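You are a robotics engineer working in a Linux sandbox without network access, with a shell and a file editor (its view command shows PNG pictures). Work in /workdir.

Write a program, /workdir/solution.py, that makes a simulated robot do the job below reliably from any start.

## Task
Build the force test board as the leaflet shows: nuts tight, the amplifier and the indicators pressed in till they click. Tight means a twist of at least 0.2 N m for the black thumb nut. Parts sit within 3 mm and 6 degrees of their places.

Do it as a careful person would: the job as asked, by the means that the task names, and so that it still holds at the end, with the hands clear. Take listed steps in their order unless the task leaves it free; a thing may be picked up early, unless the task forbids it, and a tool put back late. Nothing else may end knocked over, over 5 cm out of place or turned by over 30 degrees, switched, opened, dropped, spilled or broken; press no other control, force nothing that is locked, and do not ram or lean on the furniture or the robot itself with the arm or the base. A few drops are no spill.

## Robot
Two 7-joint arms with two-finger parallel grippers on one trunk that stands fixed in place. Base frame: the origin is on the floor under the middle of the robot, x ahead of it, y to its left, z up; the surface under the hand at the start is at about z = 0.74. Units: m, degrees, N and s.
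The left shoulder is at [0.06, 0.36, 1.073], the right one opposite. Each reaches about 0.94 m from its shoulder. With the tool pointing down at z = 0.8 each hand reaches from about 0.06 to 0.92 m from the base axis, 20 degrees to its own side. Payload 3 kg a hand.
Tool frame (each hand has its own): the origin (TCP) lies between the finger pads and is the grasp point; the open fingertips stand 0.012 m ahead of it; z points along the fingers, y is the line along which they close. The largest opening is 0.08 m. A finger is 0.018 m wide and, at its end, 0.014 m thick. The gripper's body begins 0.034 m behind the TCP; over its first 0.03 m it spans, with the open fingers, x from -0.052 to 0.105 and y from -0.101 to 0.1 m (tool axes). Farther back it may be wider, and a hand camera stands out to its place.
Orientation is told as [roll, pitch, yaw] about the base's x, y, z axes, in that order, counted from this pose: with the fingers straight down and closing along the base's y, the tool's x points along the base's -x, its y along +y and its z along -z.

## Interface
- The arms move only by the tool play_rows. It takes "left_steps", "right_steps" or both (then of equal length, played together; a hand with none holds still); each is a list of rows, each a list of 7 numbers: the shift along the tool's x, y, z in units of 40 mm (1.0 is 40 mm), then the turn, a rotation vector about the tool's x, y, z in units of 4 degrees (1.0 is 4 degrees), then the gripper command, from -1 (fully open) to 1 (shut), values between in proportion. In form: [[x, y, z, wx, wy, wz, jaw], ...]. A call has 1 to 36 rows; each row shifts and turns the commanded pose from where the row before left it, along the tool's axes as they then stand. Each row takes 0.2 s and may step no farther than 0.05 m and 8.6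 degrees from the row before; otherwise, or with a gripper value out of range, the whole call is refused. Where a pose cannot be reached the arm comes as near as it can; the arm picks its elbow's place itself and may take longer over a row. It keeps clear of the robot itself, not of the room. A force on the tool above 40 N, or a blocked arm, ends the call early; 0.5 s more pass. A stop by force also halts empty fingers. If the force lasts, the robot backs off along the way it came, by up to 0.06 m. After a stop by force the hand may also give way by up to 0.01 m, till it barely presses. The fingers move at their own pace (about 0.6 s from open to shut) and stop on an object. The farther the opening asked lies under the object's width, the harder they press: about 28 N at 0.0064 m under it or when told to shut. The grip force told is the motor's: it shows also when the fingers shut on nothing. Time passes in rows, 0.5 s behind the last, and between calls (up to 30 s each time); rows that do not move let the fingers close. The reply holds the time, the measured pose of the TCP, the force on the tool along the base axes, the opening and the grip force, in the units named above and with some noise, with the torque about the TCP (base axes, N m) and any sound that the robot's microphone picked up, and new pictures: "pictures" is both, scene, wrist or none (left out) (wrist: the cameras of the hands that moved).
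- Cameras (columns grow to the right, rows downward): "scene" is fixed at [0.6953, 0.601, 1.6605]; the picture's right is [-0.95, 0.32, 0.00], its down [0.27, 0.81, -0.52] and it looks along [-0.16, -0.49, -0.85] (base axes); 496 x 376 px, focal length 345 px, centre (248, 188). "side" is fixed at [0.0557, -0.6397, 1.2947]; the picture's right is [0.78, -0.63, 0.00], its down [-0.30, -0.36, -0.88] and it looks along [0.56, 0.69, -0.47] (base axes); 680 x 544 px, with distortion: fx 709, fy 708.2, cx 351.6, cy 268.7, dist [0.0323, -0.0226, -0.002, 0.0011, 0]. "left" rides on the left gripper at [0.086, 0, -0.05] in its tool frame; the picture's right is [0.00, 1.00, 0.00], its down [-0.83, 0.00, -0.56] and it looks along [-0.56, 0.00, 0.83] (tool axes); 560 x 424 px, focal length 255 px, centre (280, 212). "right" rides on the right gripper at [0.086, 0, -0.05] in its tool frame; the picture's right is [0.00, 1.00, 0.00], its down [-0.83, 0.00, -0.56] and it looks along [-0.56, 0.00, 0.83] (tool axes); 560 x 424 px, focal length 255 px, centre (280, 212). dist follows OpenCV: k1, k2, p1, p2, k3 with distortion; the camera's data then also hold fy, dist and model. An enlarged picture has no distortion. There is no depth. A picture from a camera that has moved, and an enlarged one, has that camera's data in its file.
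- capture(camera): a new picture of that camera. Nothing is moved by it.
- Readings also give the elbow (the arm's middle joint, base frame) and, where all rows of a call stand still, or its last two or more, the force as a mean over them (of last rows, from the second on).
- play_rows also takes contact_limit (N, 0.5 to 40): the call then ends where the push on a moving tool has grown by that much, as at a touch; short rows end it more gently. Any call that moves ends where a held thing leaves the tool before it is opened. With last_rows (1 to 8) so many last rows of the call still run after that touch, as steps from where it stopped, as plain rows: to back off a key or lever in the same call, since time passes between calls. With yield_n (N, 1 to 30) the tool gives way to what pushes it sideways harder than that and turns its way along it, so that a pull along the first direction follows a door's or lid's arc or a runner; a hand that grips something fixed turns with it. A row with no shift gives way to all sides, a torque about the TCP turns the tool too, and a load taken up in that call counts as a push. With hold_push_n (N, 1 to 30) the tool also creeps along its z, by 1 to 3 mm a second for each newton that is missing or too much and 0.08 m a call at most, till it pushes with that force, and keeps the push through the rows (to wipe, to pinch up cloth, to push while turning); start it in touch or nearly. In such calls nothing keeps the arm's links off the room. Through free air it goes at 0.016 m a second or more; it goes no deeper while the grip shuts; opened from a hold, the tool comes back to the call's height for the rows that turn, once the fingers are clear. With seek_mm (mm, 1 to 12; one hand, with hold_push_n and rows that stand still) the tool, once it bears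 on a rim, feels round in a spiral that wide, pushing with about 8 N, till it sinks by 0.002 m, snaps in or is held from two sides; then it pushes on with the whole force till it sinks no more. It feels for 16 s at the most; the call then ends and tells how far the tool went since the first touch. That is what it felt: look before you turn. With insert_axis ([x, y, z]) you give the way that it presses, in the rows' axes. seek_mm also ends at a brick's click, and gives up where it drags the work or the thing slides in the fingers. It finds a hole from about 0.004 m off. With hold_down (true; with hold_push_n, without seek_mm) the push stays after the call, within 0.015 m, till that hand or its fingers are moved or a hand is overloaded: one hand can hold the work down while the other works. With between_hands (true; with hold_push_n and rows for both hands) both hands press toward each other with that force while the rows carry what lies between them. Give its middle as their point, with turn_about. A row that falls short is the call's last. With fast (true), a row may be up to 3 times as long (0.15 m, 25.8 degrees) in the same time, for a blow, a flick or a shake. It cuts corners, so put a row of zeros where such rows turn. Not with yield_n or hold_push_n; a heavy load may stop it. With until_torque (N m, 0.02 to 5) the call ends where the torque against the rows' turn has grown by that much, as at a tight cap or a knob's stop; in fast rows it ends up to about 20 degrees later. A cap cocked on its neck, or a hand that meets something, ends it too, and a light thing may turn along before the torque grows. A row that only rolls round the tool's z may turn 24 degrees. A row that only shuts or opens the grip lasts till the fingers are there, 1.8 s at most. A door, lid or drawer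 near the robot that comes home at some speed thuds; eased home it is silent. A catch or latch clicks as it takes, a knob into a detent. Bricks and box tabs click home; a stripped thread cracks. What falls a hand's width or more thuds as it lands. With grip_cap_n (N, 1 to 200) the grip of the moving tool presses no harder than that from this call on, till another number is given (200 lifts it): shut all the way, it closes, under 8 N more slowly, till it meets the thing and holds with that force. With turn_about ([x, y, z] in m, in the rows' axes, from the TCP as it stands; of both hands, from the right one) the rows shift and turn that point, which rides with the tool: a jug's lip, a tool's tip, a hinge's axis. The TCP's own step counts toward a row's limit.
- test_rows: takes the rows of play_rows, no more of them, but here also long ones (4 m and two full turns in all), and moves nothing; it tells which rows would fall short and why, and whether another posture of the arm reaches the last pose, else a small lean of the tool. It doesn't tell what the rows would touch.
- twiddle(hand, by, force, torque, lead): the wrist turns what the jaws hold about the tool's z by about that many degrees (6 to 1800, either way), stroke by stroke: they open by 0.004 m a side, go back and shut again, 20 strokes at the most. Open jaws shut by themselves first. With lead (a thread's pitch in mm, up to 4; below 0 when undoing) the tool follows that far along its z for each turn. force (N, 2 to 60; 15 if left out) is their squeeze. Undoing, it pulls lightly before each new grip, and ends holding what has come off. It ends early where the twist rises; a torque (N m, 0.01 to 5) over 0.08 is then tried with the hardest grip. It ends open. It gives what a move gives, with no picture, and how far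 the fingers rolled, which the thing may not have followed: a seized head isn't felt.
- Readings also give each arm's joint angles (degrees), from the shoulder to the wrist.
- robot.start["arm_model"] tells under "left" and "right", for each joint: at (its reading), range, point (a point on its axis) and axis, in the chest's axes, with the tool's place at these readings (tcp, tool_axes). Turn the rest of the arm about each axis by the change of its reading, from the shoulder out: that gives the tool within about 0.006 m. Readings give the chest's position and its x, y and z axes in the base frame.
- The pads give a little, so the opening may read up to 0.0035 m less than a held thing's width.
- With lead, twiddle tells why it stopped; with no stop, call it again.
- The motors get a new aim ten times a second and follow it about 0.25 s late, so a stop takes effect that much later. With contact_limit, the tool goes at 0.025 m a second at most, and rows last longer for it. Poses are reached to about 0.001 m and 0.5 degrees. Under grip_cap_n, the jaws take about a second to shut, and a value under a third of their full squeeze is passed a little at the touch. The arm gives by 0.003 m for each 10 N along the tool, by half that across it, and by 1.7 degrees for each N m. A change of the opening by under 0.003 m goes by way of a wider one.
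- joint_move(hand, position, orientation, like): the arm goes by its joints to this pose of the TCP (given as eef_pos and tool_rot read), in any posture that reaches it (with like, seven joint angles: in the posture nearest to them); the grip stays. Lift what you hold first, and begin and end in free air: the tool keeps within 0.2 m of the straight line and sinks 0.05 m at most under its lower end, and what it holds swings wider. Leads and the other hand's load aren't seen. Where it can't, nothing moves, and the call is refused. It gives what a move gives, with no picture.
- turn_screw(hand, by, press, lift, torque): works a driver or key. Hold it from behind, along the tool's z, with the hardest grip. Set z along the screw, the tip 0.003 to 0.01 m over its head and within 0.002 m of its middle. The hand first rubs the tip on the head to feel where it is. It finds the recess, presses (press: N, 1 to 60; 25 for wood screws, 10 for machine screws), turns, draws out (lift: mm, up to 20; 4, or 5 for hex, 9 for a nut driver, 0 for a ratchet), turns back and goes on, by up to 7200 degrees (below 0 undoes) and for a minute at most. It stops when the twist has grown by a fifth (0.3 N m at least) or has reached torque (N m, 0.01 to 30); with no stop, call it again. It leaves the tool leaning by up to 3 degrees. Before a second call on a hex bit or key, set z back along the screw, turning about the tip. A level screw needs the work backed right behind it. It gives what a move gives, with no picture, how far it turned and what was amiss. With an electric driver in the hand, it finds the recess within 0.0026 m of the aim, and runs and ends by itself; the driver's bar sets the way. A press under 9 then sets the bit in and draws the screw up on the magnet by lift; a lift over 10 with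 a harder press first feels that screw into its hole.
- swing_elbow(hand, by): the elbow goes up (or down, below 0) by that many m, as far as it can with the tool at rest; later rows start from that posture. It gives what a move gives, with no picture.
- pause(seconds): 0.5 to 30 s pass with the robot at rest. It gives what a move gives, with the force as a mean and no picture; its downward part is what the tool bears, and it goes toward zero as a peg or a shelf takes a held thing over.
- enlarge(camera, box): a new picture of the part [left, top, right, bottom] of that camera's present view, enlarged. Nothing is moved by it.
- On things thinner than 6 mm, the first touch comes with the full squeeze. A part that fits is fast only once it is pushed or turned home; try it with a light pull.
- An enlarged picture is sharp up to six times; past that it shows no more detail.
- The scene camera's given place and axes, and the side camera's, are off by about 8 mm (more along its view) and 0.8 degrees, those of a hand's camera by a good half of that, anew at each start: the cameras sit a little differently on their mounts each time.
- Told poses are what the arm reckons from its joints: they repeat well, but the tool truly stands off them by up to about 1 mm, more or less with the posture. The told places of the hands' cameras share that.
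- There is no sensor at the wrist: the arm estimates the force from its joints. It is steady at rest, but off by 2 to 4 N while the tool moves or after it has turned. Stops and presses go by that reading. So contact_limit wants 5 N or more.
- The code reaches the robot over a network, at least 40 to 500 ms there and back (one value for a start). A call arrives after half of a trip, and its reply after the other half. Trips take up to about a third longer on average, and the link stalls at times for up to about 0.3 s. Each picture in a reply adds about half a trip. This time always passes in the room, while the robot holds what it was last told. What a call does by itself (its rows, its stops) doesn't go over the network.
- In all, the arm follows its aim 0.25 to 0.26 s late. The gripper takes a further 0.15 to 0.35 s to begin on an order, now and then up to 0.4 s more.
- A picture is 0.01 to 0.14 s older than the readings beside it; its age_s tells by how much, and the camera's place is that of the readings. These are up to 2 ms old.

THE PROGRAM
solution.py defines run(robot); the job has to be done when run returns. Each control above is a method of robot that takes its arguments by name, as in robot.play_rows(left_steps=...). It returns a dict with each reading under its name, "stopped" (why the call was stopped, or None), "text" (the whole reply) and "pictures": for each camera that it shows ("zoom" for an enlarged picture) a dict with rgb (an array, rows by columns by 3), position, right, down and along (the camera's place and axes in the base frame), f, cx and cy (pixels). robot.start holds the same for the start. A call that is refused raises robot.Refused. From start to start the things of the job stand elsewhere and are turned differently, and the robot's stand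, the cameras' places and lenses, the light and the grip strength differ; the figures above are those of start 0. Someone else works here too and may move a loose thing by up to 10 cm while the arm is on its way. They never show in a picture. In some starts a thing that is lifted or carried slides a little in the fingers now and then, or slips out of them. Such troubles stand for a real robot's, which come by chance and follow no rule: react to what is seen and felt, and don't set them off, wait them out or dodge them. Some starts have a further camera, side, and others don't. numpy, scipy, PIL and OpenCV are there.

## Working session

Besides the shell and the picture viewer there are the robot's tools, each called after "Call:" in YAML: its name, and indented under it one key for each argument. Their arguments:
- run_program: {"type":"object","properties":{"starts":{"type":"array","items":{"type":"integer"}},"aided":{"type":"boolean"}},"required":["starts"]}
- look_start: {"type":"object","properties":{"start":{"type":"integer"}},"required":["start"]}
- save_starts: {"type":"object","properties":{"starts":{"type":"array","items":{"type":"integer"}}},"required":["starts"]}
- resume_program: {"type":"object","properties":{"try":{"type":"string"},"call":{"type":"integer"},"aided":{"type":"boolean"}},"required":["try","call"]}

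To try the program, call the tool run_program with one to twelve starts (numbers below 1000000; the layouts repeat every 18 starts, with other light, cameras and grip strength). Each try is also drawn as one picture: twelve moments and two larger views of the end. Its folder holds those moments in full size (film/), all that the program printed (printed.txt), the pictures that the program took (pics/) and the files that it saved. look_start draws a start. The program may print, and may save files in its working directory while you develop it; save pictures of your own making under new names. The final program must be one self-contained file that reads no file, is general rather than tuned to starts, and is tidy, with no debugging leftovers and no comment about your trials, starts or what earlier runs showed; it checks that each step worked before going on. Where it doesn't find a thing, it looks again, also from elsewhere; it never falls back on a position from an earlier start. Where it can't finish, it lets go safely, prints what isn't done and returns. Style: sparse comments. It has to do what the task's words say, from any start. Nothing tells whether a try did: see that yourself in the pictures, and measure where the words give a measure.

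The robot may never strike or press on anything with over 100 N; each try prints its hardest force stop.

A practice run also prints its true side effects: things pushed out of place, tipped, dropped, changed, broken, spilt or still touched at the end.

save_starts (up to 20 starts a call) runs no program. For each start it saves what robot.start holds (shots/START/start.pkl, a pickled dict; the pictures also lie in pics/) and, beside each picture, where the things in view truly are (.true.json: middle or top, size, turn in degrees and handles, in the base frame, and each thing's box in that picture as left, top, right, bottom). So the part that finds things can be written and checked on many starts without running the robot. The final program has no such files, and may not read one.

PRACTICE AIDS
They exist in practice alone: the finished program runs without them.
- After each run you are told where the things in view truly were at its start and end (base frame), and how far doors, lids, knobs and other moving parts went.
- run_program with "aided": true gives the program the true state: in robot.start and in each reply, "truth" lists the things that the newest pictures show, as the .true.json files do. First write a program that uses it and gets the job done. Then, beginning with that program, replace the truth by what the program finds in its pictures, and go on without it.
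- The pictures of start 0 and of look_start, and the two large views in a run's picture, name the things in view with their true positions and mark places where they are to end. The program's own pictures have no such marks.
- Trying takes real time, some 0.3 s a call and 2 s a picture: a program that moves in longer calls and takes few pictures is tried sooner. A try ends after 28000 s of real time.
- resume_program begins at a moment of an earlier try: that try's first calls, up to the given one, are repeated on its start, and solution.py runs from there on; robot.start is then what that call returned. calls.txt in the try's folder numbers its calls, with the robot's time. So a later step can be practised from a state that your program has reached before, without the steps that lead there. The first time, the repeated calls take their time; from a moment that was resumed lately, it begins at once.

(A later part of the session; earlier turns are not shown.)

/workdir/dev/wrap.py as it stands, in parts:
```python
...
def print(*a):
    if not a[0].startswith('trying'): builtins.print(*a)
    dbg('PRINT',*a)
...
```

Call:
run_program:
  starts: [104,106,73,98,109,110,111,112,113,114,115,116]

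```text
start 104: the program ran to its end; ended at 1151 s after 561 calls; force stops 0; side effects: none; picture: runs/031_start104/film.png
truly, at the start (base frame, m): rubber damper middle [0.512, -0.016, 0.745], turned 76.0 degrees; load cell middle [0.581, 0.447, 0.758], turned 130.0 degrees; brass spacer middle [0.831, 0.432, 0.744], turned -15.0 degrees; rubber damper middle [0.671, 0.385, 0.755], turned 154.0 degrees; load cell middle [0.536, 0.272, 0.748], turned 71.0 degrees; brass spacer middle [0.67, 0.472, 0.754], turned 103.0 degrees; white lamp panel middle [0.765, 0.105, 0.766], turned -90.0 degrees; black thumb nut middle [0.539, 0.122, 0.747], turned -143.0 degrees; black thumb nut middle [0.639, -0.336, 0.747], turned 86.0 degrees; green amplifier middle [0.548, -0.299, 0.752], turned 133.0 degrees; red indicator middle [0.689, -0.252, 0.761], turned 149.0 degrees; red indicator middle [0.712, 0.045, 0.761], turned -9.0 degrees; green indicator middle [0.691, -0.334, 0.751], turned -177.0 degrees; red indicator middle [0.829, -0.239, 0.751], turned 10.0 degrees; red indicator middle [0.797, -0.264, 0.761], turned -2.0 degrees; force board base middle [0.64, 0.105, 0.786], turned -90.0 degrees
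truly, at the end (base frame, m): rubber damper middle [0.64, 0.008, 0.767], turned 103.0 degrees; load cell middle [0.64, 0.198, 0.78], turned 155.0 degrees; brass spacer middle [0.64, 0.007, 0.792], turned -101.0 degrees; rubber damper middle [0.641, 0.198, 0.767], turned 145.0 degrees; load cell middle [0.639, 0.008, 0.78], turned 101.0 degrees; brass spacer middle [0.641, 0.198, 0.792], turned 114.0 degrees; white lamp panel middle [0.64, 0.102, 0.801], turned -90.0 degrees; black thumb nut middle [0.641, 0.198, 0.812], turned -156.0 degrees; black thumb nut middle [0.64, 0.008, 0.812], turned 37.0 degrees; green amplifier middle [0.64, 0.103, 0.776], turned -90.0 degrees; red indicator middle [0.628, 0.048, 0.809], turned 137.0 degrees; red indicator middle [0.652, 0.129, 0.809], turned -10.0 degrees; green indicator middle [0.628, 0.102, 0.809], turned -98.0 degrees; red indicator middle [0.652, 0.075, 0.809], turned 6.0 degrees; red indicator middle [0.628, 0.156, 0.809], turned 74.0 degrees
heard a pop: pressing the parts home again
the red indicator sits flush after two hard presses, but gave no click
the red indicator sits flush after two hard presses, but gave no click
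the green indicator sits flush after two hard presses, but gave no click
the red indicator sits flush after two hard presses, but gave no click
the red indicator sits flush after two hard presses, but gave no click
The board is built.

start 106: the program ran to its end; ended at 1061 s after 445 calls; force stops 0; side effects: none; picture: runs/031_start106/film.png
truly, at the start (base frame, m): rubber damper middle [0.476, 0.303, 0.745], turned -3.0 degrees; load cell middle [0.594, 0.396, 0.758], turned -84.0 degrees; brass spacer middle [0.64, 0.467, 0.754], turned 37.0 degrees; rubber damper middle [0.706, 0.342, 0.755], turned -14.0 degrees; load cell middle [0.792, 0.411, 0.748], turned -21.0 degrees; brass spacer middle [0.775, 0.21, 0.75], turned 72.0 degrees; white lamp panel middle [0.715, 0.105, 0.766], turned -90.0 degrees; black thumb nut middle [0.543, -0.322, 0.747], turned 46.0 degrees; black thumb nut middle [0.518, 0.018, 0.757], turned -44.0 degrees; green amplifier middle [0.569, -0.263, 0.762], turned 150.0 degrees; red indicator middle [0.615, -0.334, 0.751], turned -34.0 degrees; red indicator middle [0.521, -0.062, 0.761], turned -177.0 degrees; green indicator middle [0.777, -0.072, 0.751], turned 10.0 degrees; red indicator middle [0.639, -0.111, 0.761], turned 143.0 degrees; red indicator middle [0.486, 0.079, 0.751], turned -22.0 degrees; force board base middle [0.59, 0.105, 0.786], turned -90.0 degrees
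truly, at the end (base frame, m): rubber damper middle [0.591, 0.2, 0.767], turned 15.0 degrees; load cell middle [0.591, 0.201, 0.78], turned -98.0 degrees; brass spacer middle [0.591, 0.201, 0.792], turned 20.0 degrees; rubber damper middle [0.589, 0.01, 0.767], turned -6.0 degrees; load cell middle [0.59, 0.011, 0.78], turned -13.0 degrees; brass spacer middle [0.59, 0.01, 0.792], turned -112.0 degrees; white lamp panel middle [0.591, 0.105, 0.801], turned -91.0 degrees; black thumb nut middle [0.589, 0.011, 0.812], turned -45.0 degrees; black thumb nut middle [0.591, 0.201, 0.812], turned -48.0 degrees; green amplifier middle [0.59, 0.106, 0.776], turned -91.0 degrees; red indicator middle [0.602, 0.078, 0.809], turned -21.0 degrees; red indicator middle [0.579, 0.16, 0.809], turned -84.0 degrees; green indicator middle [0.579, 0.106, 0.809], turned 87.0 degrees; red indicator middle [0.603, 0.132, 0.809], turned 179.0 degrees; red indicator middle [0.578, 0.052, 0.809], turned -108.0 degrees
The board is built.

start 73: the program ran to its end; ended at 1128 s after 505 calls; force stops 0; side effects: none; picture: runs/031_start73/film.png
truly, at the start (base frame, m): rubber damper middle [0.698, 0.269, 0.755], turned -19.0 degrees; load cell middle [0.731, 0.491, 0.758], turned -139.0 degrees; brass spacer middle [0.658, 0.396, 0.754], turned -132.0 degrees; rubber damper middle [0.548, 0.148, 0.752], turned -77.0 degrees; load cell middle [0.831, 0.355, 0.753], turned 47.0 degrees; brass spacer middle [0.856, 0.498, 0.744], turned -6.0 degrees; white lamp panel middle [0.765, 0.105, 0.766], turned -90.0 degrees; black thumb nut middle [0.809, -0.183, 0.757], turned 115.0 degrees; black thumb nut middle [0.588, -0.197, 0.757], turned 121.0 degrees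; green amplifier middle [0.692, -0.317, 0.752], turned -138.0 degrees; red indicator middle [0.537, -0.264, 0.751], turned -119.0 degrees; red indicator middle [0.586, -0.34, 0.747], turned 179.0 degrees; green indicator middle [0.563, -0.033, 0.761], turned -30.0 degrees; red indicator middle [0.827, 0.16, 0.747], turned -91.0 degrees; red indicator middle [0.797, -0.326, 0.751], turned -127.0 degrees; force board base middle [0.64, 0.105, 0.786], turned -90.0 degrees
truly, at the end (base frame, m): rubber damper middle [0.639, 0.201, 0.767], turned -32.0 degrees; load cell middle [0.638, 0.201, 0.78], turned -169.0 degrees; brass spacer middle [0.639, 0.201, 0.792], turned 11.0 degrees; rubber damper middle [0.639, 0.011, 0.767], turned 9.0 degrees; load cell middle [0.638, 0.011, 0.78], turned -47.0 degrees; brass spacer middle [0.639, 0.011, 0.792], turned 169.0 degrees; white lamp panel middle [0.639, 0.106, 0.801], turned -90.0 degrees; black thumb nut middle [0.639, 0.011, 0.812], turned 87.0 degrees; black thumb nut middle [0.639, 0.201, 0.812], turned 6.0 degrees; green amplifier middle [0.639, 0.106, 0.776], turned 90.0 degrees; red indicator middle [0.627, 0.16, 0.809], turned -29.0 degrees; red indicator middle [0.627, 0.052, 0.809], turned -122.0 degrees; green indicator middle [0.627, 0.106, 0.809], turned -51.0 degrees; red indicator middle [0.651, 0.133, 0.809], turned 148.0 degrees; red indicator middle [0.651, 0.079, 0.809], turned -145.0 degrees
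The board is built.

start 98: the program ran to its end; ended at 106 s after 61 calls; force stops 0; side effects: none; picture: runs/031_start98/film.png
truly, at the start (base frame, m): rubber damper middle [0.759, 0.333, 0.755], turned 34.0 degrees; load cell middle [0.668, 0.503, 0.755], turned -115.0 degrees; brass spacer middle [0.644, 0.434, 0.754], turned 41.0 degrees; rubber damper middle [0.668, 0.147, 0.755], turned 1.0 degrees; load cell middle [0.643, 0.385, 0.758], turned 177.0 degrees; brass spacer middle [0.556, 0.267, 0.754], turned -11.0 degrees; white lamp panel middle [0.715, 0.105, 0.766], turned -90.0 degrees; black thumb nut middle [0.779, -0.296, 0.747], turned -161.0 degrees; black thumb nut middle [0.626, -0.135, 0.757], turned -179.0 degrees; green amplifier middle [0.512, -0.068, 0.762], turned 60.0 degrees; red indicator middle [0.637, -0.087, 0.761], turned -89.0 degrees; red indicator middle [0.689, -0.336, 0.747], turned -152.0 degrees; green indicator middle [0.633, -0.332, 0.751], turned 14.0 degrees; red indicator middle [0.529, 0.094, 0.761], turned 168.0 degrees; red indicator middle [0.538, -0.279, 0.761], turned -92.0 degrees; force board base middle [0.59, 0.105, 0.786], turned -90.0 degrees
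truly, at the end (base frame, m): rubber damper middle [0.759, 0.333, 0.755], turned 34.0 degrees; load cell middle [0.668, 0.503, 0.755], turned -115.0 degrees; brass spacer middle [0.644, 0.434, 0.754], turned 41.0 degrees; rubber damper middle [0.668, 0.147, 0.755], turned 1.0 degrees; load cell middle [0.643, 0.385, 0.758], turned 177.0 degrees; brass spacer middle [0.556, 0.267, 0.754], turned -11.0 degrees; white lamp panel middle [0.715, 0.105, 0.766], turned -90.0 degrees; black thumb nut middle [0.779, -0.296, 0.747], turned -161.0 degrees; black thumb nut middle [0.626, -0.135, 0.757], turned -179.0 degrees; green amplifier middle [0.512, -0.068, 0.762], turned 60.0 degrees; red indicator middle [0.637, -0.087, 0.761], turned -89.0 degrees; red indicator middle [0.689, -0.336, 0.747], turned -152.0 degrees; green indicator middle [0.633, -0.332, 0.751], turned 14.0 degrees; red indicator middle [0.529, 0.094, 0.761], turned 168.0 degrees; red indicator middle [0.538, -0.279, 0.761], turned -92.0 degrees
Stopped: the board's base isn't beside the panel. Not done: amplifier, rubber damper, rubber damper, load cell, load cell, brass spacer, brass spacer, panel, thumb nut, thumb nut, green indicator, red indicator, red indicator, red indicator, red indicator.

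start 109: the program ran to its end; ended at 975 s after 503 calls; force stops 0; side effects: none; picture: runs/031_start109/film.png
truly, at the start (base frame, m): rubber damper middle [0.698, 0.269, 0.755], turned -19.0 degrees; load cell middle [0.731, 0.491, 0.758], turned -139.0 degrees; brass spacer middle [0.658, 0.396, 0.754], turned -132.0 degrees; rubber damper middle [0.548, 0.148, 0.752], turned -77.0 degrees; load cell middle [0.831, 0.355, 0.753], turned 47.0 degrees; brass spacer middle [0.856, 0.498, 0.744], turned -6.0 degrees; white lamp panel middle [0.765, 0.105, 0.766], turned -90.0 degrees; black thumb nut middle [0.809, -0.183, 0.757], turned 115.0 degrees; black thumb nut middle [0.588, -0.197, 0.757], turned 121.0 degrees; green amplifier middle [0.692, -0.317, 0.752], turned -138.0 degrees; red indicator middle [0.537, -0.264, 0.751], turned -119.0 degrees; red indicator middle [0.586, -0.34, 0.747], turned 179.0 degrees; green indicator middle [0.563, -0.033, 0.761], turned -30.0 degrees; red indicator middle [0.827, 0.16, 0.747], turned -91.0 degrees; red indicator middle [0.797, -0.326, 0.751], turned -127.0 degrees; force board base middle [0.64, 0.105, 0.786], turned -90.0 degrees
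truly, at the end (base frame, m): rubber damper middle [0.641, 0.201, 0.767], turned -26.0 degrees; load cell middle [0.642, 0.201, 0.78], turned -127.0 degrees; brass spacer middle [0.641, 0.201, 0.792], turned -77.0 degrees; rubber damper middle [0.639, 0.011, 0.767], turned -151.0 degrees; load cell middle [0.639, 0.011, 0.78], turned -91.0 degrees; brass spacer middle [0.64, 0.011, 0.792], turned 51.0 degrees; white lamp panel middle [0.641, 0.106, 0.801], turned -91.0 degrees; black thumb nut middle [0.641, 0.201, 0.812], turned 113.0 degrees; black thumb nut middle [0.639, 0.011, 0.812], turned 103.0 degrees; green amplifier middle [0.64, 0.106, 0.776], turned -91.0 degrees; red indicator middle [0.652, 0.079, 0.809], turned -100.0 degrees; red indicator middle [0.628, 0.052, 0.809], turned -120.0 degrees; green indicator middle [0.629, 0.106, 0.809], turned -45.0 degrees; red indicator middle [0.653, 0.133, 0.809], turned 143.0 degrees; red indicator middle [0.629, 0.16, 0.809], turned 166.0 degrees
The board is built.

start 110: the program ran to its end; ended at 1097 s after 485 calls; force stops 0; side effects: none; picture: runs/031_start110/film.png
truly, at the start (base frame, m): rubber damper middle [0.512, 0.27, 0.745], turned -45.0 degrees; load cell middle [0.804, 0.139, 0.758], turned -104.0 degrees; brass spacer middle [0.478, 0.207, 0.744], turned 5.0 degrees; rubber damper middle [0.686, 0.189, 0.755], turned -75.0 degrees; load cell middle [0.833, 0.233, 0.748], turned -167.0 degrees; brass spacer middle [0.59, 0.043, 0.754], turned -149.0 degrees; white lamp panel middle [0.765, -0.145, 0.766], turned -90.0 degrees; black thumb nut middle [0.826, -0.164, 0.749], turned 152.0 degrees; black thumb nut middle [0.568, -0.542, 0.752], turned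 158.0 degrees; green amplifier middle [0.545, -0.462, 0.758], turned 132.0 degrees; red indicator middle [0.499, -0.359, 0.747], turned -95.0 degrees; red indicator middle [0.674, -0.593, 0.747], turned -165.0 degrees; green indicator middle [0.577, -0.238, 0.761], turned -56.0 degrees; red indicator middle [0.689, -0.417, 0.761], turned -116.0 degrees; red indicator middle [0.831, -0.228, 0.751], turned 149.0 degrees; force board base middle [0.64, -0.145, 0.786], turned -90.0 degrees
truly, at the end (base frame, m): rubber damper middle [0.639, -0.241, 0.767], turned 102.0 degrees; load cell middle [0.641, -0.05, 0.78], turned -109.0 degrees; brass spacer middle [0.639, -0.241, 0.792], turned -3.0 degrees; rubber damper middle [0.641, -0.05, 0.767], turned -91.0 degrees; load cell middle [0.64, -0.241, 0.78], turned 132.0 degrees; brass spacer middle [0.64, -0.05, 0.792], turned -137.0 degrees; white lamp panel middle [0.641, -0.146, 0.801], turned -90.0 degrees; black thumb nut middle [0.64, -0.05, 0.812], turned 44.0 degrees; black thumb nut middle [0.639, -0.24, 0.812], turned -52.0 degrees; green amplifier middle [0.64, -0.145, 0.776], turned 90.0 degrees; red indicator middle [0.653, -0.119, 0.809], turned 107.0 degrees; red indicator middle [0.628, -0.2, 0.809], turned -135.0 degrees; green indicator middle [0.629, -0.146, 0.809], turned -141.0 degrees; red indicator middle [0.652, -0.173, 0.809], turned -89.0 degrees; red indicator middle [0.629, -0.092, 0.809], turned -139.0 degrees
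The board is built.

start 111: the program ran to its end; ended at 915 s after 491 calls; force stops 0; side effects: none; picture: runs/031_start111/film.png
truly, at the start (base frame, m): rubber damper middle [0.542, 0.353, 0.751], turned -177.0 degrees; load cell middle [0.631, 0.294, 0.758], turned 14.0 degrees; brass spacer middle [0.673, 0.364, 0.754], turned -108.0 degrees; rubber damper middle [0.784, 0.39, 0.755], turned -151.0 degrees; load cell middle [0.537, 0.09, 0.748], turned 38.0 degrees; brass spacer middle [0.76, 0.453, 0.75], turned 135.0 degrees; white lamp panel middle [0.765, 0.055, 0.766], turned -90.0 degrees; black thumb nut middle [0.78, -0.268, 0.757], turned 80.0 degrees; black thumb nut middle [0.809, -0.331, 0.757], turned 65.0 degrees; green amplifier middle [0.589, -0.178, 0.762], turned -86.0 degrees; red indicator middle [0.713, -0.04, 0.761], turned 146.0 degrees; red indicator middle [0.693, -0.223, 0.761], turned -143.0 degrees; green indicator middle [0.672, -0.162, 0.761], turned -99.0 degrees; red indicator middle [0.702, -0.003, 0.761], turned 176.0 degrees; red indicator middle [0.827, -0.179, 0.751], turned -136.0 degrees; force board base middle [0.64, 0.055, 0.786], turned -90.0 degrees
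truly, at the end (base frame, m): rubber damper middle [0.641, 0.151, 0.767], turned 175.0 degrees; load cell middle [0.639, -0.039, 0.78], turned -2.0 degrees; brass spacer middle [0.641, 0.151, 0.792], turned -157.0 degrees; rubber damper middle [0.64, -0.039, 0.767], turned -171.0 degrees; load cell middle [0.641, 0.151, 0.78], turned 54.0 degrees; brass spacer middle [0.64, -0.039, 0.792], turned 38.0 degrees; white lamp panel middle [0.64, 0.056, 0.801], turned -90.0 degrees; black thumb nut middle [0.639, -0.039, 0.812], turned 36.0 degrees; black thumb nut middle [0.641, 0.151, 0.812], turned -17.0 degrees; green amplifier middle [0.64, 0.056, 0.776], turned -90.0 degrees; red indicator middle [0.629, 0.111, 0.809], turned 85.0 degrees; red indicator middle [0.652, 0.029, 0.809], turned -122.0 degrees; green indicator middle [0.628, 0.057, 0.809], turned -63.0 degrees; red indicator middle [0.628, 0.003, 0.809], turned -100.0 degrees; red indicator middle [0.653, 0.083, 0.809], turned -145.0 degrees
The board is built.

start 112: the program ran to its end; ended at 951 s after 495 calls; force stops 0; side effects: none; picture: runs/031_start112/film.png
truly, at the start (base frame, m): rubber damper middle [0.581, 0.217, 0.755], turned -99.0 degrees; load cell middle [0.746, 0.451, 0.756], turned -25.0 degrees; brass spacer middle [0.811, 0.387, 0.754], turned -81.0 degrees; rubber damper middle [0.765, 0.304, 0.755], turned -147.0 degrees; load cell middle [0.579, 0.277, 0.758], turned 170.0 degrees; brass spacer middle [0.597, 0.499, 0.744], turned 104.0 degrees; white lamp panel middle [0.765, 0.055, 0.766], turned -90.0 degrees; black thumb nut middle [0.855, -0.249, 0.747], turned 130.0 degrees; black thumb nut middle [0.71, -0.157, 0.757], turned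 146.0 degrees; green amplifier middle [0.639, -0.37, 0.752], turned -167.0 degrees; red indicator middle [0.825, 0.06, 0.751], turned 145.0 degrees; red indicator middle [0.697, -0.213, 0.761], turned 146.0 degrees; green indicator middle [0.557, -0.111, 0.761], turned -156.0 degrees; red indicator middle [0.449, 0.081, 0.747], turned -91.0 degrees; red indicator middle [0.499, -0.321, 0.747], turned 86.0 degrees; force board base middle [0.64, 0.055, 0.786], turned -90.0 degrees
truly, at the end (base frame, m): rubber damper middle [0.64, -0.038, 0.767], turned -103.0 degrees; load cell middle [0.64, -0.038, 0.78], turned -74.0 degrees; brass spacer middle [0.639, -0.039, 0.792], turned -53.0 degrees; rubber damper middle [0.64, 0.151, 0.767], turned -136.0 degrees; load cell middle [0.64, 0.152, 0.78], turned -177.0 degrees; brass spacer middle [0.64, 0.152, 0.792], turned 152.0 degrees; white lamp panel middle [0.64, 0.057, 0.801], turned -91.0 degrees; black thumb nut middle [0.64, 0.151, 0.812], turned 107.0 degrees; black thumb nut middle [0.639, -0.039, 0.812], turned 114.0 degrees; green amplifier middle [0.64, 0.056, 0.776], turned -90.0 degrees; red indicator middle [0.627, 0.003, 0.809], turned 61.0 degrees; red indicator middle [0.652, 0.084, 0.809], turned 159.0 degrees; green indicator middle [0.628, 0.057, 0.809], turned -66.0 degrees; red indicator middle [0.628, 0.111, 0.809], turned 145.0 degrees; red indicator middle [0.652, 0.03, 0.809], turned 16.0 degrees
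The board is built.

start 113: the program ran to its end; ended at 999 s after 490 calls; force stops 0; side effects: none; picture: runs/031_start113/film.png
truly, at the start (base frame, m): rubber damper middle [0.74, 0.418, 0.755], turned 97.0 degrees; load cell middle [0.64, 0.601, 0.756], turned -152.0 degrees; brass spacer middle [0.819, 0.632, 0.744], turned 30.0 degrees; rubber damper middle [0.568, 0.287, 0.755], turned 91.0 degrees; load cell middle [0.55, 0.451, 0.756], turned -92.0 degrees; brass spacer middle [0.725, 0.198, 0.754], turned -168.0 degrees; white lamp panel middle [0.765, 0.205, 0.766], turned -90.0 degrees; black thumb nut middle [0.531, 0.103, 0.747], turned 44.0 degrees; black thumb nut middle [0.851, -0.178, 0.747], turned 144.0 degrees; green amplifier middle [0.596, 0.027, 0.762], turned -117.0 degrees; red indicator middle [0.644, -0.235, 0.751], turned 21.0 degrees; red indicator middle [0.596, -0.154, 0.761], turned 172.0 degrees; green indicator middle [0.713, -0.001, 0.761], turned 27.0 degrees; red indicator middle [0.76, -0.108, 0.761], turned -102.0 degrees; red indicator middle [0.609, -0.199, 0.751], turned 46.0 degrees; force board base middle [0.64, 0.205, 0.786], turned -90.0 degrees
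truly, at the end (base frame, m): rubber damper middle [0.641, 0.3, 0.767], turned 81.0 degrees; load cell middle [0.639, 0.11, 0.78], turned 17.0 degrees; brass spacer middle [0.641, 0.301, 0.792], turned 76.0 degrees; rubber damper middle [0.639, 0.11, 0.767], turned 101.0 degrees; load cell middle [0.641, 0.3, 0.78], turned 133.0 degrees; brass spacer middle [0.639, 0.109, 0.792], turned 93.0 degrees; white lamp panel middle [0.64, 0.205, 0.801], turned -90.0 degrees; black thumb nut middle [0.639, 0.11, 0.812], turned 13.0 degrees; black thumb nut middle [0.641, 0.3, 0.812], turned -127.0 degrees; green amplifier middle [0.64, 0.205, 0.776], turned -91.0 degrees; red indicator middle [0.653, 0.232, 0.809], turned -24.0 degrees; red indicator middle [0.652, 0.178, 0.809], turned -153.0 degrees; green indicator middle [0.628, 0.205, 0.809], turned 10.0 degrees; red indicator middle [0.628, 0.151, 0.809], turned 4.0 degrees; red indicator middle [0.629, 0.259, 0.809], turned 63.0 degrees
The board is built.

start 114: the program ran to its end; ended at 1129 s after 504 calls; force stops 0; side effects: none; picture: runs/031_start114/film.png
truly, at the start (base frame, m): rubber damper middle [0.716, 0.208, 0.755], turned 87.0 degrees; load cell middle [0.679, 0.368, 0.758], turned -19.0 degrees; brass spacer middle [0.566, 0.411, 0.754], turned -39.0 degrees; rubber damper middle [0.774, 0.253, 0.755], turned 178.0 degrees; load cell middle [0.743, 0.515, 0.748], turned -99.0 degrees; brass spacer middle [0.531, 0.167, 0.744], turned -128.0 degrees; white lamp panel middle [0.765, 0.105, 0.766], turned -90.0 degrees; black thumb nut middle [0.531, -0.006, 0.747], turned 29.0 degrees; black thumb nut middle [0.781, -0.331, 0.747], turned 122.0 degrees; green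 amplifier middle [0.553, -0.159, 0.757], turned 12.0 degrees; red indicator middle [0.795, -0.227, 0.761], turned 134.0 degrees; red indicator middle [0.65, -0.317, 0.751], turned -57.0 degrees; green indicator middle [0.829, -0.157, 0.751], turned 133.0 degrees; red indicator middle [0.847, 0.091, 0.751], turned 35.0 degrees; red indicator middle [0.736, -0.256, 0.761], turned -38.0 degrees; force board base middle [0.64, 0.105, 0.786], turned -90.0 degrees
truly, at the end (base frame, m): rubber damper middle [0.64, 0.011, 0.767], turned 87.0 degrees; load cell middle [0.641, 0.202, 0.78], turned -55.0 degrees; brass spacer middle [0.641, 0.201, 0.792], turned -78.0 degrees; rubber damper middle [0.641, 0.201, 0.767], turned -148.0 degrees; load cell middle [0.639, 0.011, 0.78], turned -180.0 degrees; brass spacer middle [0.639, 0.011, 0.792], turned -125.0 degrees; white lamp panel middle [0.641, 0.107, 0.801], turned -90.0 degrees; black thumb nut middle [0.639, 0.011, 0.812], turned 6.0 degrees; black thumb nut middle [0.641, 0.201, 0.812], turned 178.0 degrees; green amplifier middle [0.64, 0.106, 0.776], turned -90.0 degrees; red indicator middle [0.629, 0.161, 0.809], turned -171.0 degrees; red indicator middle [0.653, 0.134, 0.809], turned 50.0 degrees; green indicator middle [0.629, 0.107, 0.809], turned -150.0 degrees; red indicator middle [0.629, 0.053, 0.809], turned 79.0 degrees; red indicator middle [0.653, 0.08, 0.809], turned -57.0 degrees
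The board is built.

start 115: the program ran to its end; ended at 958 s after 490 calls; force stops 1, the hardest at 40 N; side effects: none; picture: runs/031_start115/film.png
truly, at the start (base frame, m): rubber damper middle [0.564, 0.523, 0.755], turned 165.0 degrees; load cell middle [0.637, 0.403, 0.758], turned 132.0 degrees; brass spacer middle [0.494, 0.359, 0.752], turned -93.0 degrees; rubber damper middle [0.494, 0.422, 0.751], turned 129.0 degrees; load cell middle [0.721, 0.54, 0.758], turned -23.0 degrees; brass spacer middle [0.839, 0.502, 0.744], turned 105.0 degrees; white lamp panel middle [0.715, 0.155, 0.766], turned -90.0 degrees; black thumb nut middle [0.614, -0.227, 0.757], turned 90.0 degrees; black thumb nut middle [0.517, -0.122, 0.757], turned -131.0 degrees; green amplifier middle [0.758, -0.064, 0.758], turned -1.0 degrees; red indicator middle [0.627, -0.069, 0.761], turned -134.0 degrees; red indicator middle [0.784, -0.138, 0.751], turned 130.0 degrees; green indicator middle [0.78, 0.007, 0.747], turned 143.0 degrees; red indicator middle [0.724, -0.249, 0.751], turned 18.0 degrees; red indicator middle [0.635, -0.279, 0.751], turned 46.0 degrees; force board base middle [0.59, 0.155, 0.786], turned -90.0 degrees
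truly, at the end (base frame, m): rubber damper middle [0.59, 0.061, 0.767], turned 145.0 degrees; load cell middle [0.589, 0.061, 0.78], turned 120.0 degrees; brass spacer middle [0.591, 0.251, 0.792], turned 148.0 degrees; rubber damper middle [0.59, 0.251, 0.767], turned 145.0 degrees; load cell middle [0.59, 0.252, 0.78], turned -65.0 degrees; brass spacer middle [0.59, 0.062, 0.792], turned 57.0 degrees; white lamp panel middle [0.59, 0.157, 0.801], turned -90.0 degrees; black thumb nut middle [0.589, 0.061, 0.812], turned 28.0 degrees; black thumb nut middle [0.59, 0.251, 0.812], turned -164.0 degrees; green amplifier middle [0.59, 0.156, 0.776], turned -90.0 degrees; red indicator middle [0.579, 0.211, 0.809], turned -89.0 degrees; red indicator middle [0.578, 0.103, 0.809], turned -158.0 degrees; green indicator middle [0.578, 0.157, 0.809], turned -163.0 degrees; red indicator middle [0.602, 0.129, 0.809], turned 7.0 degrees; red indicator middle [0.603, 0.183, 0.809], turned -162.0 degrees
The board is built.

start 116: the program ran to its end; ended at 949 s after 458 calls; force stops 0; side effects: none; picture: runs/031_start116/film.png
truly, at the start (base frame, m): rubber damper middle [0.759, 0.333, 0.755], turned 34.0 degrees; load cell middle [0.668, 0.503, 0.755], turned -115.0 degrees; brass spacer middle [0.644, 0.434, 0.754], turned 41.0 degrees; rubber damper middle [0.668, 0.147, 0.755], turned 1.0 degrees; load cell middle [0.643, 0.385, 0.758], turned 177.0 degrees; brass spacer middle [0.556, 0.267, 0.754], turned -11.0 degrees; white lamp panel middle [0.715, 0.105, 0.766], turned -90.0 degrees; black thumb nut middle [0.779, -0.296, 0.747], turned -161.0 degrees; black thumb nut middle [0.626, -0.135, 0.757], turned -179.0 degrees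; green amplifier middle [0.512, -0.068, 0.762], turned 60.0 degrees; red indicator middle [0.637, -0.087, 0.761], turned -89.0 degrees; red indicator middle [0.689, -0.336, 0.747], turned -152.0 degrees; green indicator middle [0.633, -0.332, 0.751], turned 14.0 degrees; red indicator middle [0.529, 0.094, 0.761], turned 168.0 degrees; red indicator middle [0.538, -0.279, 0.761], turned -92.0 degrees; force board base middle [0.59, 0.105, 0.786], turned -90.0 degrees
truly, at the end (base frame, m): rubber damper middle [0.59, 0.01, 0.767], turned 52.0 degrees; load cell middle [0.591, 0.2, 0.78], turned -157.0 degrees; brass spacer middle [0.591, 0.2, 0.792], turned 108.0 degrees; rubber damper middle [0.591, 0.2, 0.767], turned 9.0 degrees; load cell middle [0.589, 0.01, 0.78], turned 166.0 degrees; brass spacer middle [0.589, 0.01, 0.792], turned -167.0 degrees; white lamp panel middle [0.59, 0.105, 0.801], turned -91.0 degrees; black thumb nut middle [0.591, 0.2, 0.812], turned -171.0 degrees; black thumb nut middle [0.589, 0.01, 0.812], turned -173.0 degrees; green amplifier middle [0.59, 0.105, 0.776], turned 89.0 degrees; red indicator middle [0.578, 0.051, 0.809], turned -92.0 degrees; red indicator middle [0.603, 0.132, 0.809], turned 128.0 degrees; green indicator middle [0.578, 0.105, 0.809], turned 81.0 degrees; red indicator middle [0.602, 0.078, 0.809], turned 166.0 degrees; red indicator middle [0.579, 0.159, 0.809], turned -44.0 degrees
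The board is built.
```

```bash
cd /workdir && cat runs/031_start98/log.txt | cut -c1-250 | head -40; for s in 104 106 73 109 110 111 112 113 114 115 116; do echo "== $s snaps $(grep -c snap runs/031_start$s/log.txt)"; grep -E "PRINT (trying|heard)|UNWIND|go FAILED|passed its limit|left the tool|leant|blocked|pop|CRASH|WRAPERR" runs/031_start$s/log.txt | cut -c1-200; done
```

```text
  38.6 cal left [2.8 4.4 14.0] [-0.03, 0.45, -0.08] [1.0, 0.99, 1.01] ([714.8 105.5 765.4] t0 h0 y0) None
  84.0 cal right [2.4 -1.2 -1.9] [0.06, 0.3, -0.02] [0.96, 1.0, 1.04] ([716.2 104.5 765.9] t0 h0 y-0) None
 100.8 PRINT Stopped: the board's base isn't beside the panel. Not done: amplifier, rubber damper, rubber damper, load cell, load cell, brass spacer, brass spacer, panel, thumb nut, thumb nut, green indicator, red indicator, red indicator, red indica
 105.3 END cpu 3.157 MB 187
== 104 snaps 7
 245.7 PRINT trying again: the rubber damper has moved
 958.9    > r [652.8 75.8 818.9] F [0.9, 0.6, 1.9] w12.7 heard: pop
1012.3 PRINT heard a pop: pressing the parts home again
== 106 snaps 6
== 73 snaps 6
 331.2    > l [640.1 200.0 859.0] F [1.0, -0.2, 0.0] w0.0 stopped in row 7 (left hand): the held thing left the tool; the commanded pose is now the measured one
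 331.2  go FAILED left the hand was stopped on its way ([640.3 200.3 858.7] t180 h-55 y90) at ([640.1 200.0 859.0] t180 h0 y90) strain 0 [0.71, 0.02, 37.63, -74.7] [-7.2, 28.5, 23.1, 115.7, -17.3, 39.
 331.2 PRINT trying again: the hand was stopped on its way
== 109 snaps 6
 100.8 PRINT trying again: the amplifier has moved
== 110 snaps 6
== 111 snaps 6
 149.3    > l [599.0 89.1 852.6] F [0.3, 0.3, 0.3] w0.0 stopped in row 8 (left hand): the held thing left the tool; the commanded pose is now the measured one
 149.3  go FAILED left the hand was stopped on its way ([638.7 150.7 855.0] t150 h-165 y-165) at ([599.0 89.1 852.6] t151 h-167 y-165) strain 0 [0.87, 14.96, 78.12, 23.7] [13.1, 39.6, 10.5, 92.9, 10.5
 149.3 PRINT trying again: the hand was stopped on its way
 311.2 PRINT trying again: the fingers didn't get the brass spacer
== 112 snaps 6
 351.9    > l [639.7 55.9 853.5] F [-0.1, 0.5, -1.9] w0.0 stopped in row 7 (left hand): the held thing left the tool; the commanded pose is now the measured one
 351.9  go FAILED left the hand was stopped on its way ([640.4 56.3 853.0] t170 h-90 y90) at ([639.7 55.9 853.5] t170 h-88 y90) strain 0 [0.77, 14.99, 36.73, -75.1] [-4.1, 38.2, 32.4, 106.9, -17.2, 36
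 351.9 PRINT trying again: the hand was stopped on its way
 558.6 PRINT trying again: the thumb nut isn't where it was seen
== 113 snaps 6
 115.9 PRINT trying again: the rubber damper isn't where it was seen
 278.1    > l [609.7 354.3 884.2] F [1.7, -3.3, -0.9] w0.0 heard: thud | stopped in row 9 (left hand): the held thing left the tool; the commanded pose is now the measured one
 278.1  go FAILED left the hand was stopped on its way ([644.3 297.0 858.8] t160 h135 y135) at ([609.7 354.3 884.2] t171 h113 y153) strain 0 [0.78, 13.11, 61.12, -27.37] [-41.7, 24.8, 44.9, 122.9, -35
 278.1 PRINT trying again: the hand was stopped on its way
 584.7 PRINT trying again: the thumb nut isn't where it was seen
 609.7    > r [680.6 206.1 898.3] F [-1.0, 3.7, -1.6] w0.0 heard: thud | stopped in row 15 (right hand): the held thing left the tool; the commanded pose is now the measured one
 609.7  go FAILED right the hand was stopped on its way ([640.0 299.8 864.0] t143 h15 y15) at ([680.6 206.1 898.3] t146 h5 y5) strain inf [0.98, 36.04, 36.88, -119.39] [42.8, 55.2, 2.3, 67.2, -40.2, 3
 609.7 PRINT trying again: the hand was stopped on its way
== 114 snaps 6
 255.2    > l [639.5 200.7 859.0] F [0.8, 0.2, 0.8] w0.0 stopped in row 8 (left hand): the held thing left the tool; the commanded pose is now the measured one
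 255.2  go FAILED left the hand was stopped on its way ([639.6 200.4 859.6] t180 h39 y30) at ([639.5 200.7 859.0] t180 h120 y30) strain 0 [0.71, 0.02, 37.67, -134.54] [-33.5, 40.5, 51.7, 113.5, -43.5,
 255.2 PRINT trying again: the hand was stopped on its way
 459.3    > l [764.8 105.5 812.8] F [1.3, 1.2, -0.8] w0.0 stopped in row 6 (left hand): the held thing left the tool; the commanded pose is now the measured one
 459.3 PRINT trying again: the panel has slipped out
== 115 snaps 6
 638.0    > l [591.0 250.0 819.9] F [-1.6, 2.9, -0.7] w27.2 stopped in row 10 (left hand): the force on the tool passed its limit at 40 N (the readings are from after the stop); the commanded pose is 
== 116 snaps 6
```

```bash
cd /workdir && cat dev/show.py; cat tmp/cl1.py | head -60; ls dev; ls runs/031_start98 runs/031_start98/pics | head -70
```

```text
"""show.py RUN tag[:kind] ... | picN ...  -> tmp/m.png with the recorded fits drawn"""
import sys; sys.path.insert(0,'/workdir/dev')
from data import *
S=lib(); from S import *
SH={k.name:k.shape for k in (*SMALL_KINDS,PANEL)}; SH['BASE']=BASE_SHAPE
KD={k.name:k for k in (*SMALL_KINDS,PANEL)}
class Run:
    def __init__(s,name):
        s.dir=glob.glob(f'/workdir/runs/{name}' if '_' in str(name) else f'/workdir/runs/*_start{name}'); s.dir=sorted(s.dir)[-1]
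        D=pickle.load(open(s.dir+'/D.pkl','rb')); s.views={v['n']:v for v in D['views']}; s.rec=D['rec']
        s.files=[f for f in sorted(glob.glob(s.dir+'/pics/*.png'),key=lambda f:int(os.path.basename(f).split('_')[0])) if '/000_' not in f]; s.start=int(s.dir.split('start')[1])
    def view(s,n,cast=np.ones(3)):
        v=s.views[n]; V=View(loadpic(s.files[n-1]),v['tcp'],v['mount'],v.get('cast',cast)); V.n=n; return V
if __name__=='__main__':
    ims=[]
    for a in sys.argv[1:]:
        if a[0]=='r': R=Run(a[1:]); continue
        if a[0]=='c': cols=int(a[1:]); continue
        raw=a[-1]=='!'; a=a.rstrip('!')
        for n in ([int(a)] if a.isdigit() else [r['views'][0] for r in R.rec if r['tag']==a.split(':')[0] and a.split(':')[-1] in r['kind']+r['tag']]):
            v=R.view(n); im=np.uint8(255*(v.rgb[:,:,::-1]/255.)**0.8).copy(); txt='%d/%d'%(R.start,n)
            if not raw:
                rs=[r for r in R.rec if n in r['views']]
                for grp in (('inspect',),('pre',),('hand','hand2'),('board',),('gauge',)):
                    g=[r for r in rs if r['tag'] in grp]
                    if g: r=max(g,key=lambda r:r['score']); draw(S,v,SH[r['kind']],Pose(*r['pose']),im); txt+=' %s %.2f'%(r['tag'][:2],r['score'])
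            im=cv2.resize(im,(496,376),interpolation=cv2.INTER_AREA); cv2.putText(im,txt,(4,16),0,.55,(0,255,255),2); ims.append(im)
    cols=globals().get('cols',3)
    while len(ims)%cols and len(ims)>cols: ims.append(ims[0]*0)
    cv2.imwrite('/workdir/tmp/m.png',np.vstack([np.hstack(ims[i:i+cols]) for i in range(0,len(ims),cols)]))
import sys,types,time,re; sys.path.insert(0,'/workdir/dev')
from show import *
def survey_views(R):
    ns=json.loads(re.search(r'stock (\[.*?\])',open(R.dir+'/log.txt').read()).group(1)); return [R.view(n) for n in ns]
if __name__=='__main__':
    rows=[]
    for name in sys.argv[1:]:
        R=Run(name); W=pickle.load(open(R.dir+'/W.pkl','rb')); tray=Pose(*W['tray']); vs=survey_views(R); t=time.time()
        C=find_clutter(vs,tray); print(time.time()-t,len(C.columns())); ims=[]
        for k in (1,13,25,37,None):
            occ=C.distances[:,:,k]<0 if k else C.tops>0
            occ=np.hstack([occ[:,:61],occ[:,-61:]])
            im=np.full(occ.shape+(3,),255,np.uint8); im[occ]=(0,120,0)
            im=cv2.resize(im,None,fx=2.4,fy=2.4,interpolation=cv2.INTER_NEAREST)[::-1,::-1].copy()
            for x in range(-300,300,100): r=im.shape[0]-1-int((x+350)/5*2.4); im[r]=(255,180,180) if x else (255,0,0)
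            for j in (20,40,60,81,101): im[:,im.shape[1]-1-int(j*2.4)]=(255,180,180) if j!=60 else (0,0,255)
            cv2.putText(im,'%d z=%s'%(R.start,k and k*5),(4,16),0,.6,(0,0,0),2); ims.append(cv2.copyMakeBorder(im,2,2,2,2,0))
        rows.append(np.hstack(ims))
    cv2.imwrite('/workdir/tmp/m.png',np.vstack(rows))
    v=vs[8]; im=v.rgb[:,:,::-1].copy(); im[own_fingers(v)]//=2; cv2.imwrite('/workdir/tmp/m2.png',im)
data.py
drop.py
ex1.py
ex10.py
ex11.py
ex12.py
ex2.py
ex3.py
ex4.py
ex5.py
ex6.py
ex7.py
ex8.py
ex9.py
exlib.py
log.py
only2.py
only3.py
only4.py
only5.py
pic.py
show.py
sub.py
t_black.py
t_board.py
t_cal.py
t_cast.py
t_col.py
t_dim.py
t_false.py
t_fing.py
t_foot.py
t_hand.py
t_leaf.py
t_nap.py
t_ortho.py
t_part.py
t_pins.py
t_plan.py
t_stock.py
t_sur.py
t_wrist.py
wrap.py
runs/031_start98:
D.pkl
calls.txt
film
film.png
log.txt
pics
printed.txt
solution.py

runs/031_start98/pics:
000_left.json
000_left.png
000_right.json
000_right.png
000_scene.json
000_scene.png
000_side.json
000_side.png
004_zoom.json
004_zoom.png
006_zoom.json
006_zoom.png
009_zoom.json
009_zoom.png
011_zoom.json
011_zoom.png
014_zoom.json
014_zoom.png
015_left.json
015_left.png
016_left.json
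016_left.png
018_zoom.json
018_zoom.png
021_zoom.json
021_zoom.png
023_zoom.json
023_zoom.png
026_zoom.json
026_zoom.png
029_zoom.json
029_zoom.png
030_left.json
030_left.png
033_left.json
033_left.png
035_left.json
035_left.png
038_left.json
038_left.png
040_left.json
040_left.png
043_left.json
043_left.png
045_left.json
045_left.png
049_zoom.json
049_zoom.png
052_zoom.json
052_zoom.png
055_zoom.json
055_zoom.png
058_zoom.json
058_zoom.png
060_zoom.json
060_zoom.png
061_right.json
061_right.png
064_right.json
```

```bash
cd /workdir && head -5 runs/029_start98/log.txt | cut -c1-300; grep -h "cal " runs/0[23]*/log.txt | awk '{print $3,$4,$5,$6}' | tr -d '[]' | python3 -c "
import sys,numpy as np
a=np.array([[float(x) for x in l.split()[1:4]] for l in sys.stdin if len(l.split())>3]); print(len(a),a.mean(0),a.std(0),np.abs(a).max(0)); print(np.sort(a[:,2])[-12:],np.sort(a[:,2])[:12])"; python3 dev/show.py r031_start98 c4 1! 2! 3! 4! 5! 6! 7! 8! 9! 10! 11! 12! 13! 14! 15! 17!
```

```text
  38.3 cal left [2.6 4.5 14.0] [0.03, 0.53, -0.1] [1.0, 0.99, 1.01] ([715.1 105.2 765.8] t0 h0 y0) None
  84.0 cal right [2.4 -1.2 -1.9] [0.08, 0.32, -0.07] [0.96, 1.0, 1.04] ([716.2 104.5 765.9] t0 h0 y-0) None
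 100.8 stock [14, 15, 16, 17, 18, 19, 26, 27, 28, 29, 30, 31] indr 99,-443 t90 0.89; indr 48,-192 t0 0.84; indr -51,-385 t0 0.78; indr -60,-10 t15 0.60; indg 43,-438 t0 0.87; ampa -77,-173 t0 0.67; indg 3,-496 t75 0.26; spab 53,329 t0 0.81; spab -34,162 t0 0.78; cell 52,280 t0 0.67; cell 76,398 t28 
 100.8 tray ([590.2 105.6 760.6] t0 h-160 y0) leaflet ([225.5 6.7 -20.8] t0 h-16 y-1) cpu 26.72
 129.7 INSPECT amplifier ([-77.5 -173.6 2.3] t0 h132 y150) s0.67 -> amplifier ([-77.3 -174.2 2.3] t0 h-15 y150) s0.85 green indicator ([-91.7 -176.2 -6.7] t90 h-122 y-126) s0.25 [32, 33] 
120 [-0.17166667 -0.2275     -1.13666667] [2.87877819 2.44955651 5.39705063] [ 6.5  5.5 14. ]
[ 5.4  5.4  6.   6.2  6.6  9.1  9.1  9.5 11.1 12.6 14.  14. ] [-11.2 -11.2 -11.1 -11.1 -11.1 -11.1 -11.1  -9.5  -9.1  -9.   -8.6  -8.2]
```

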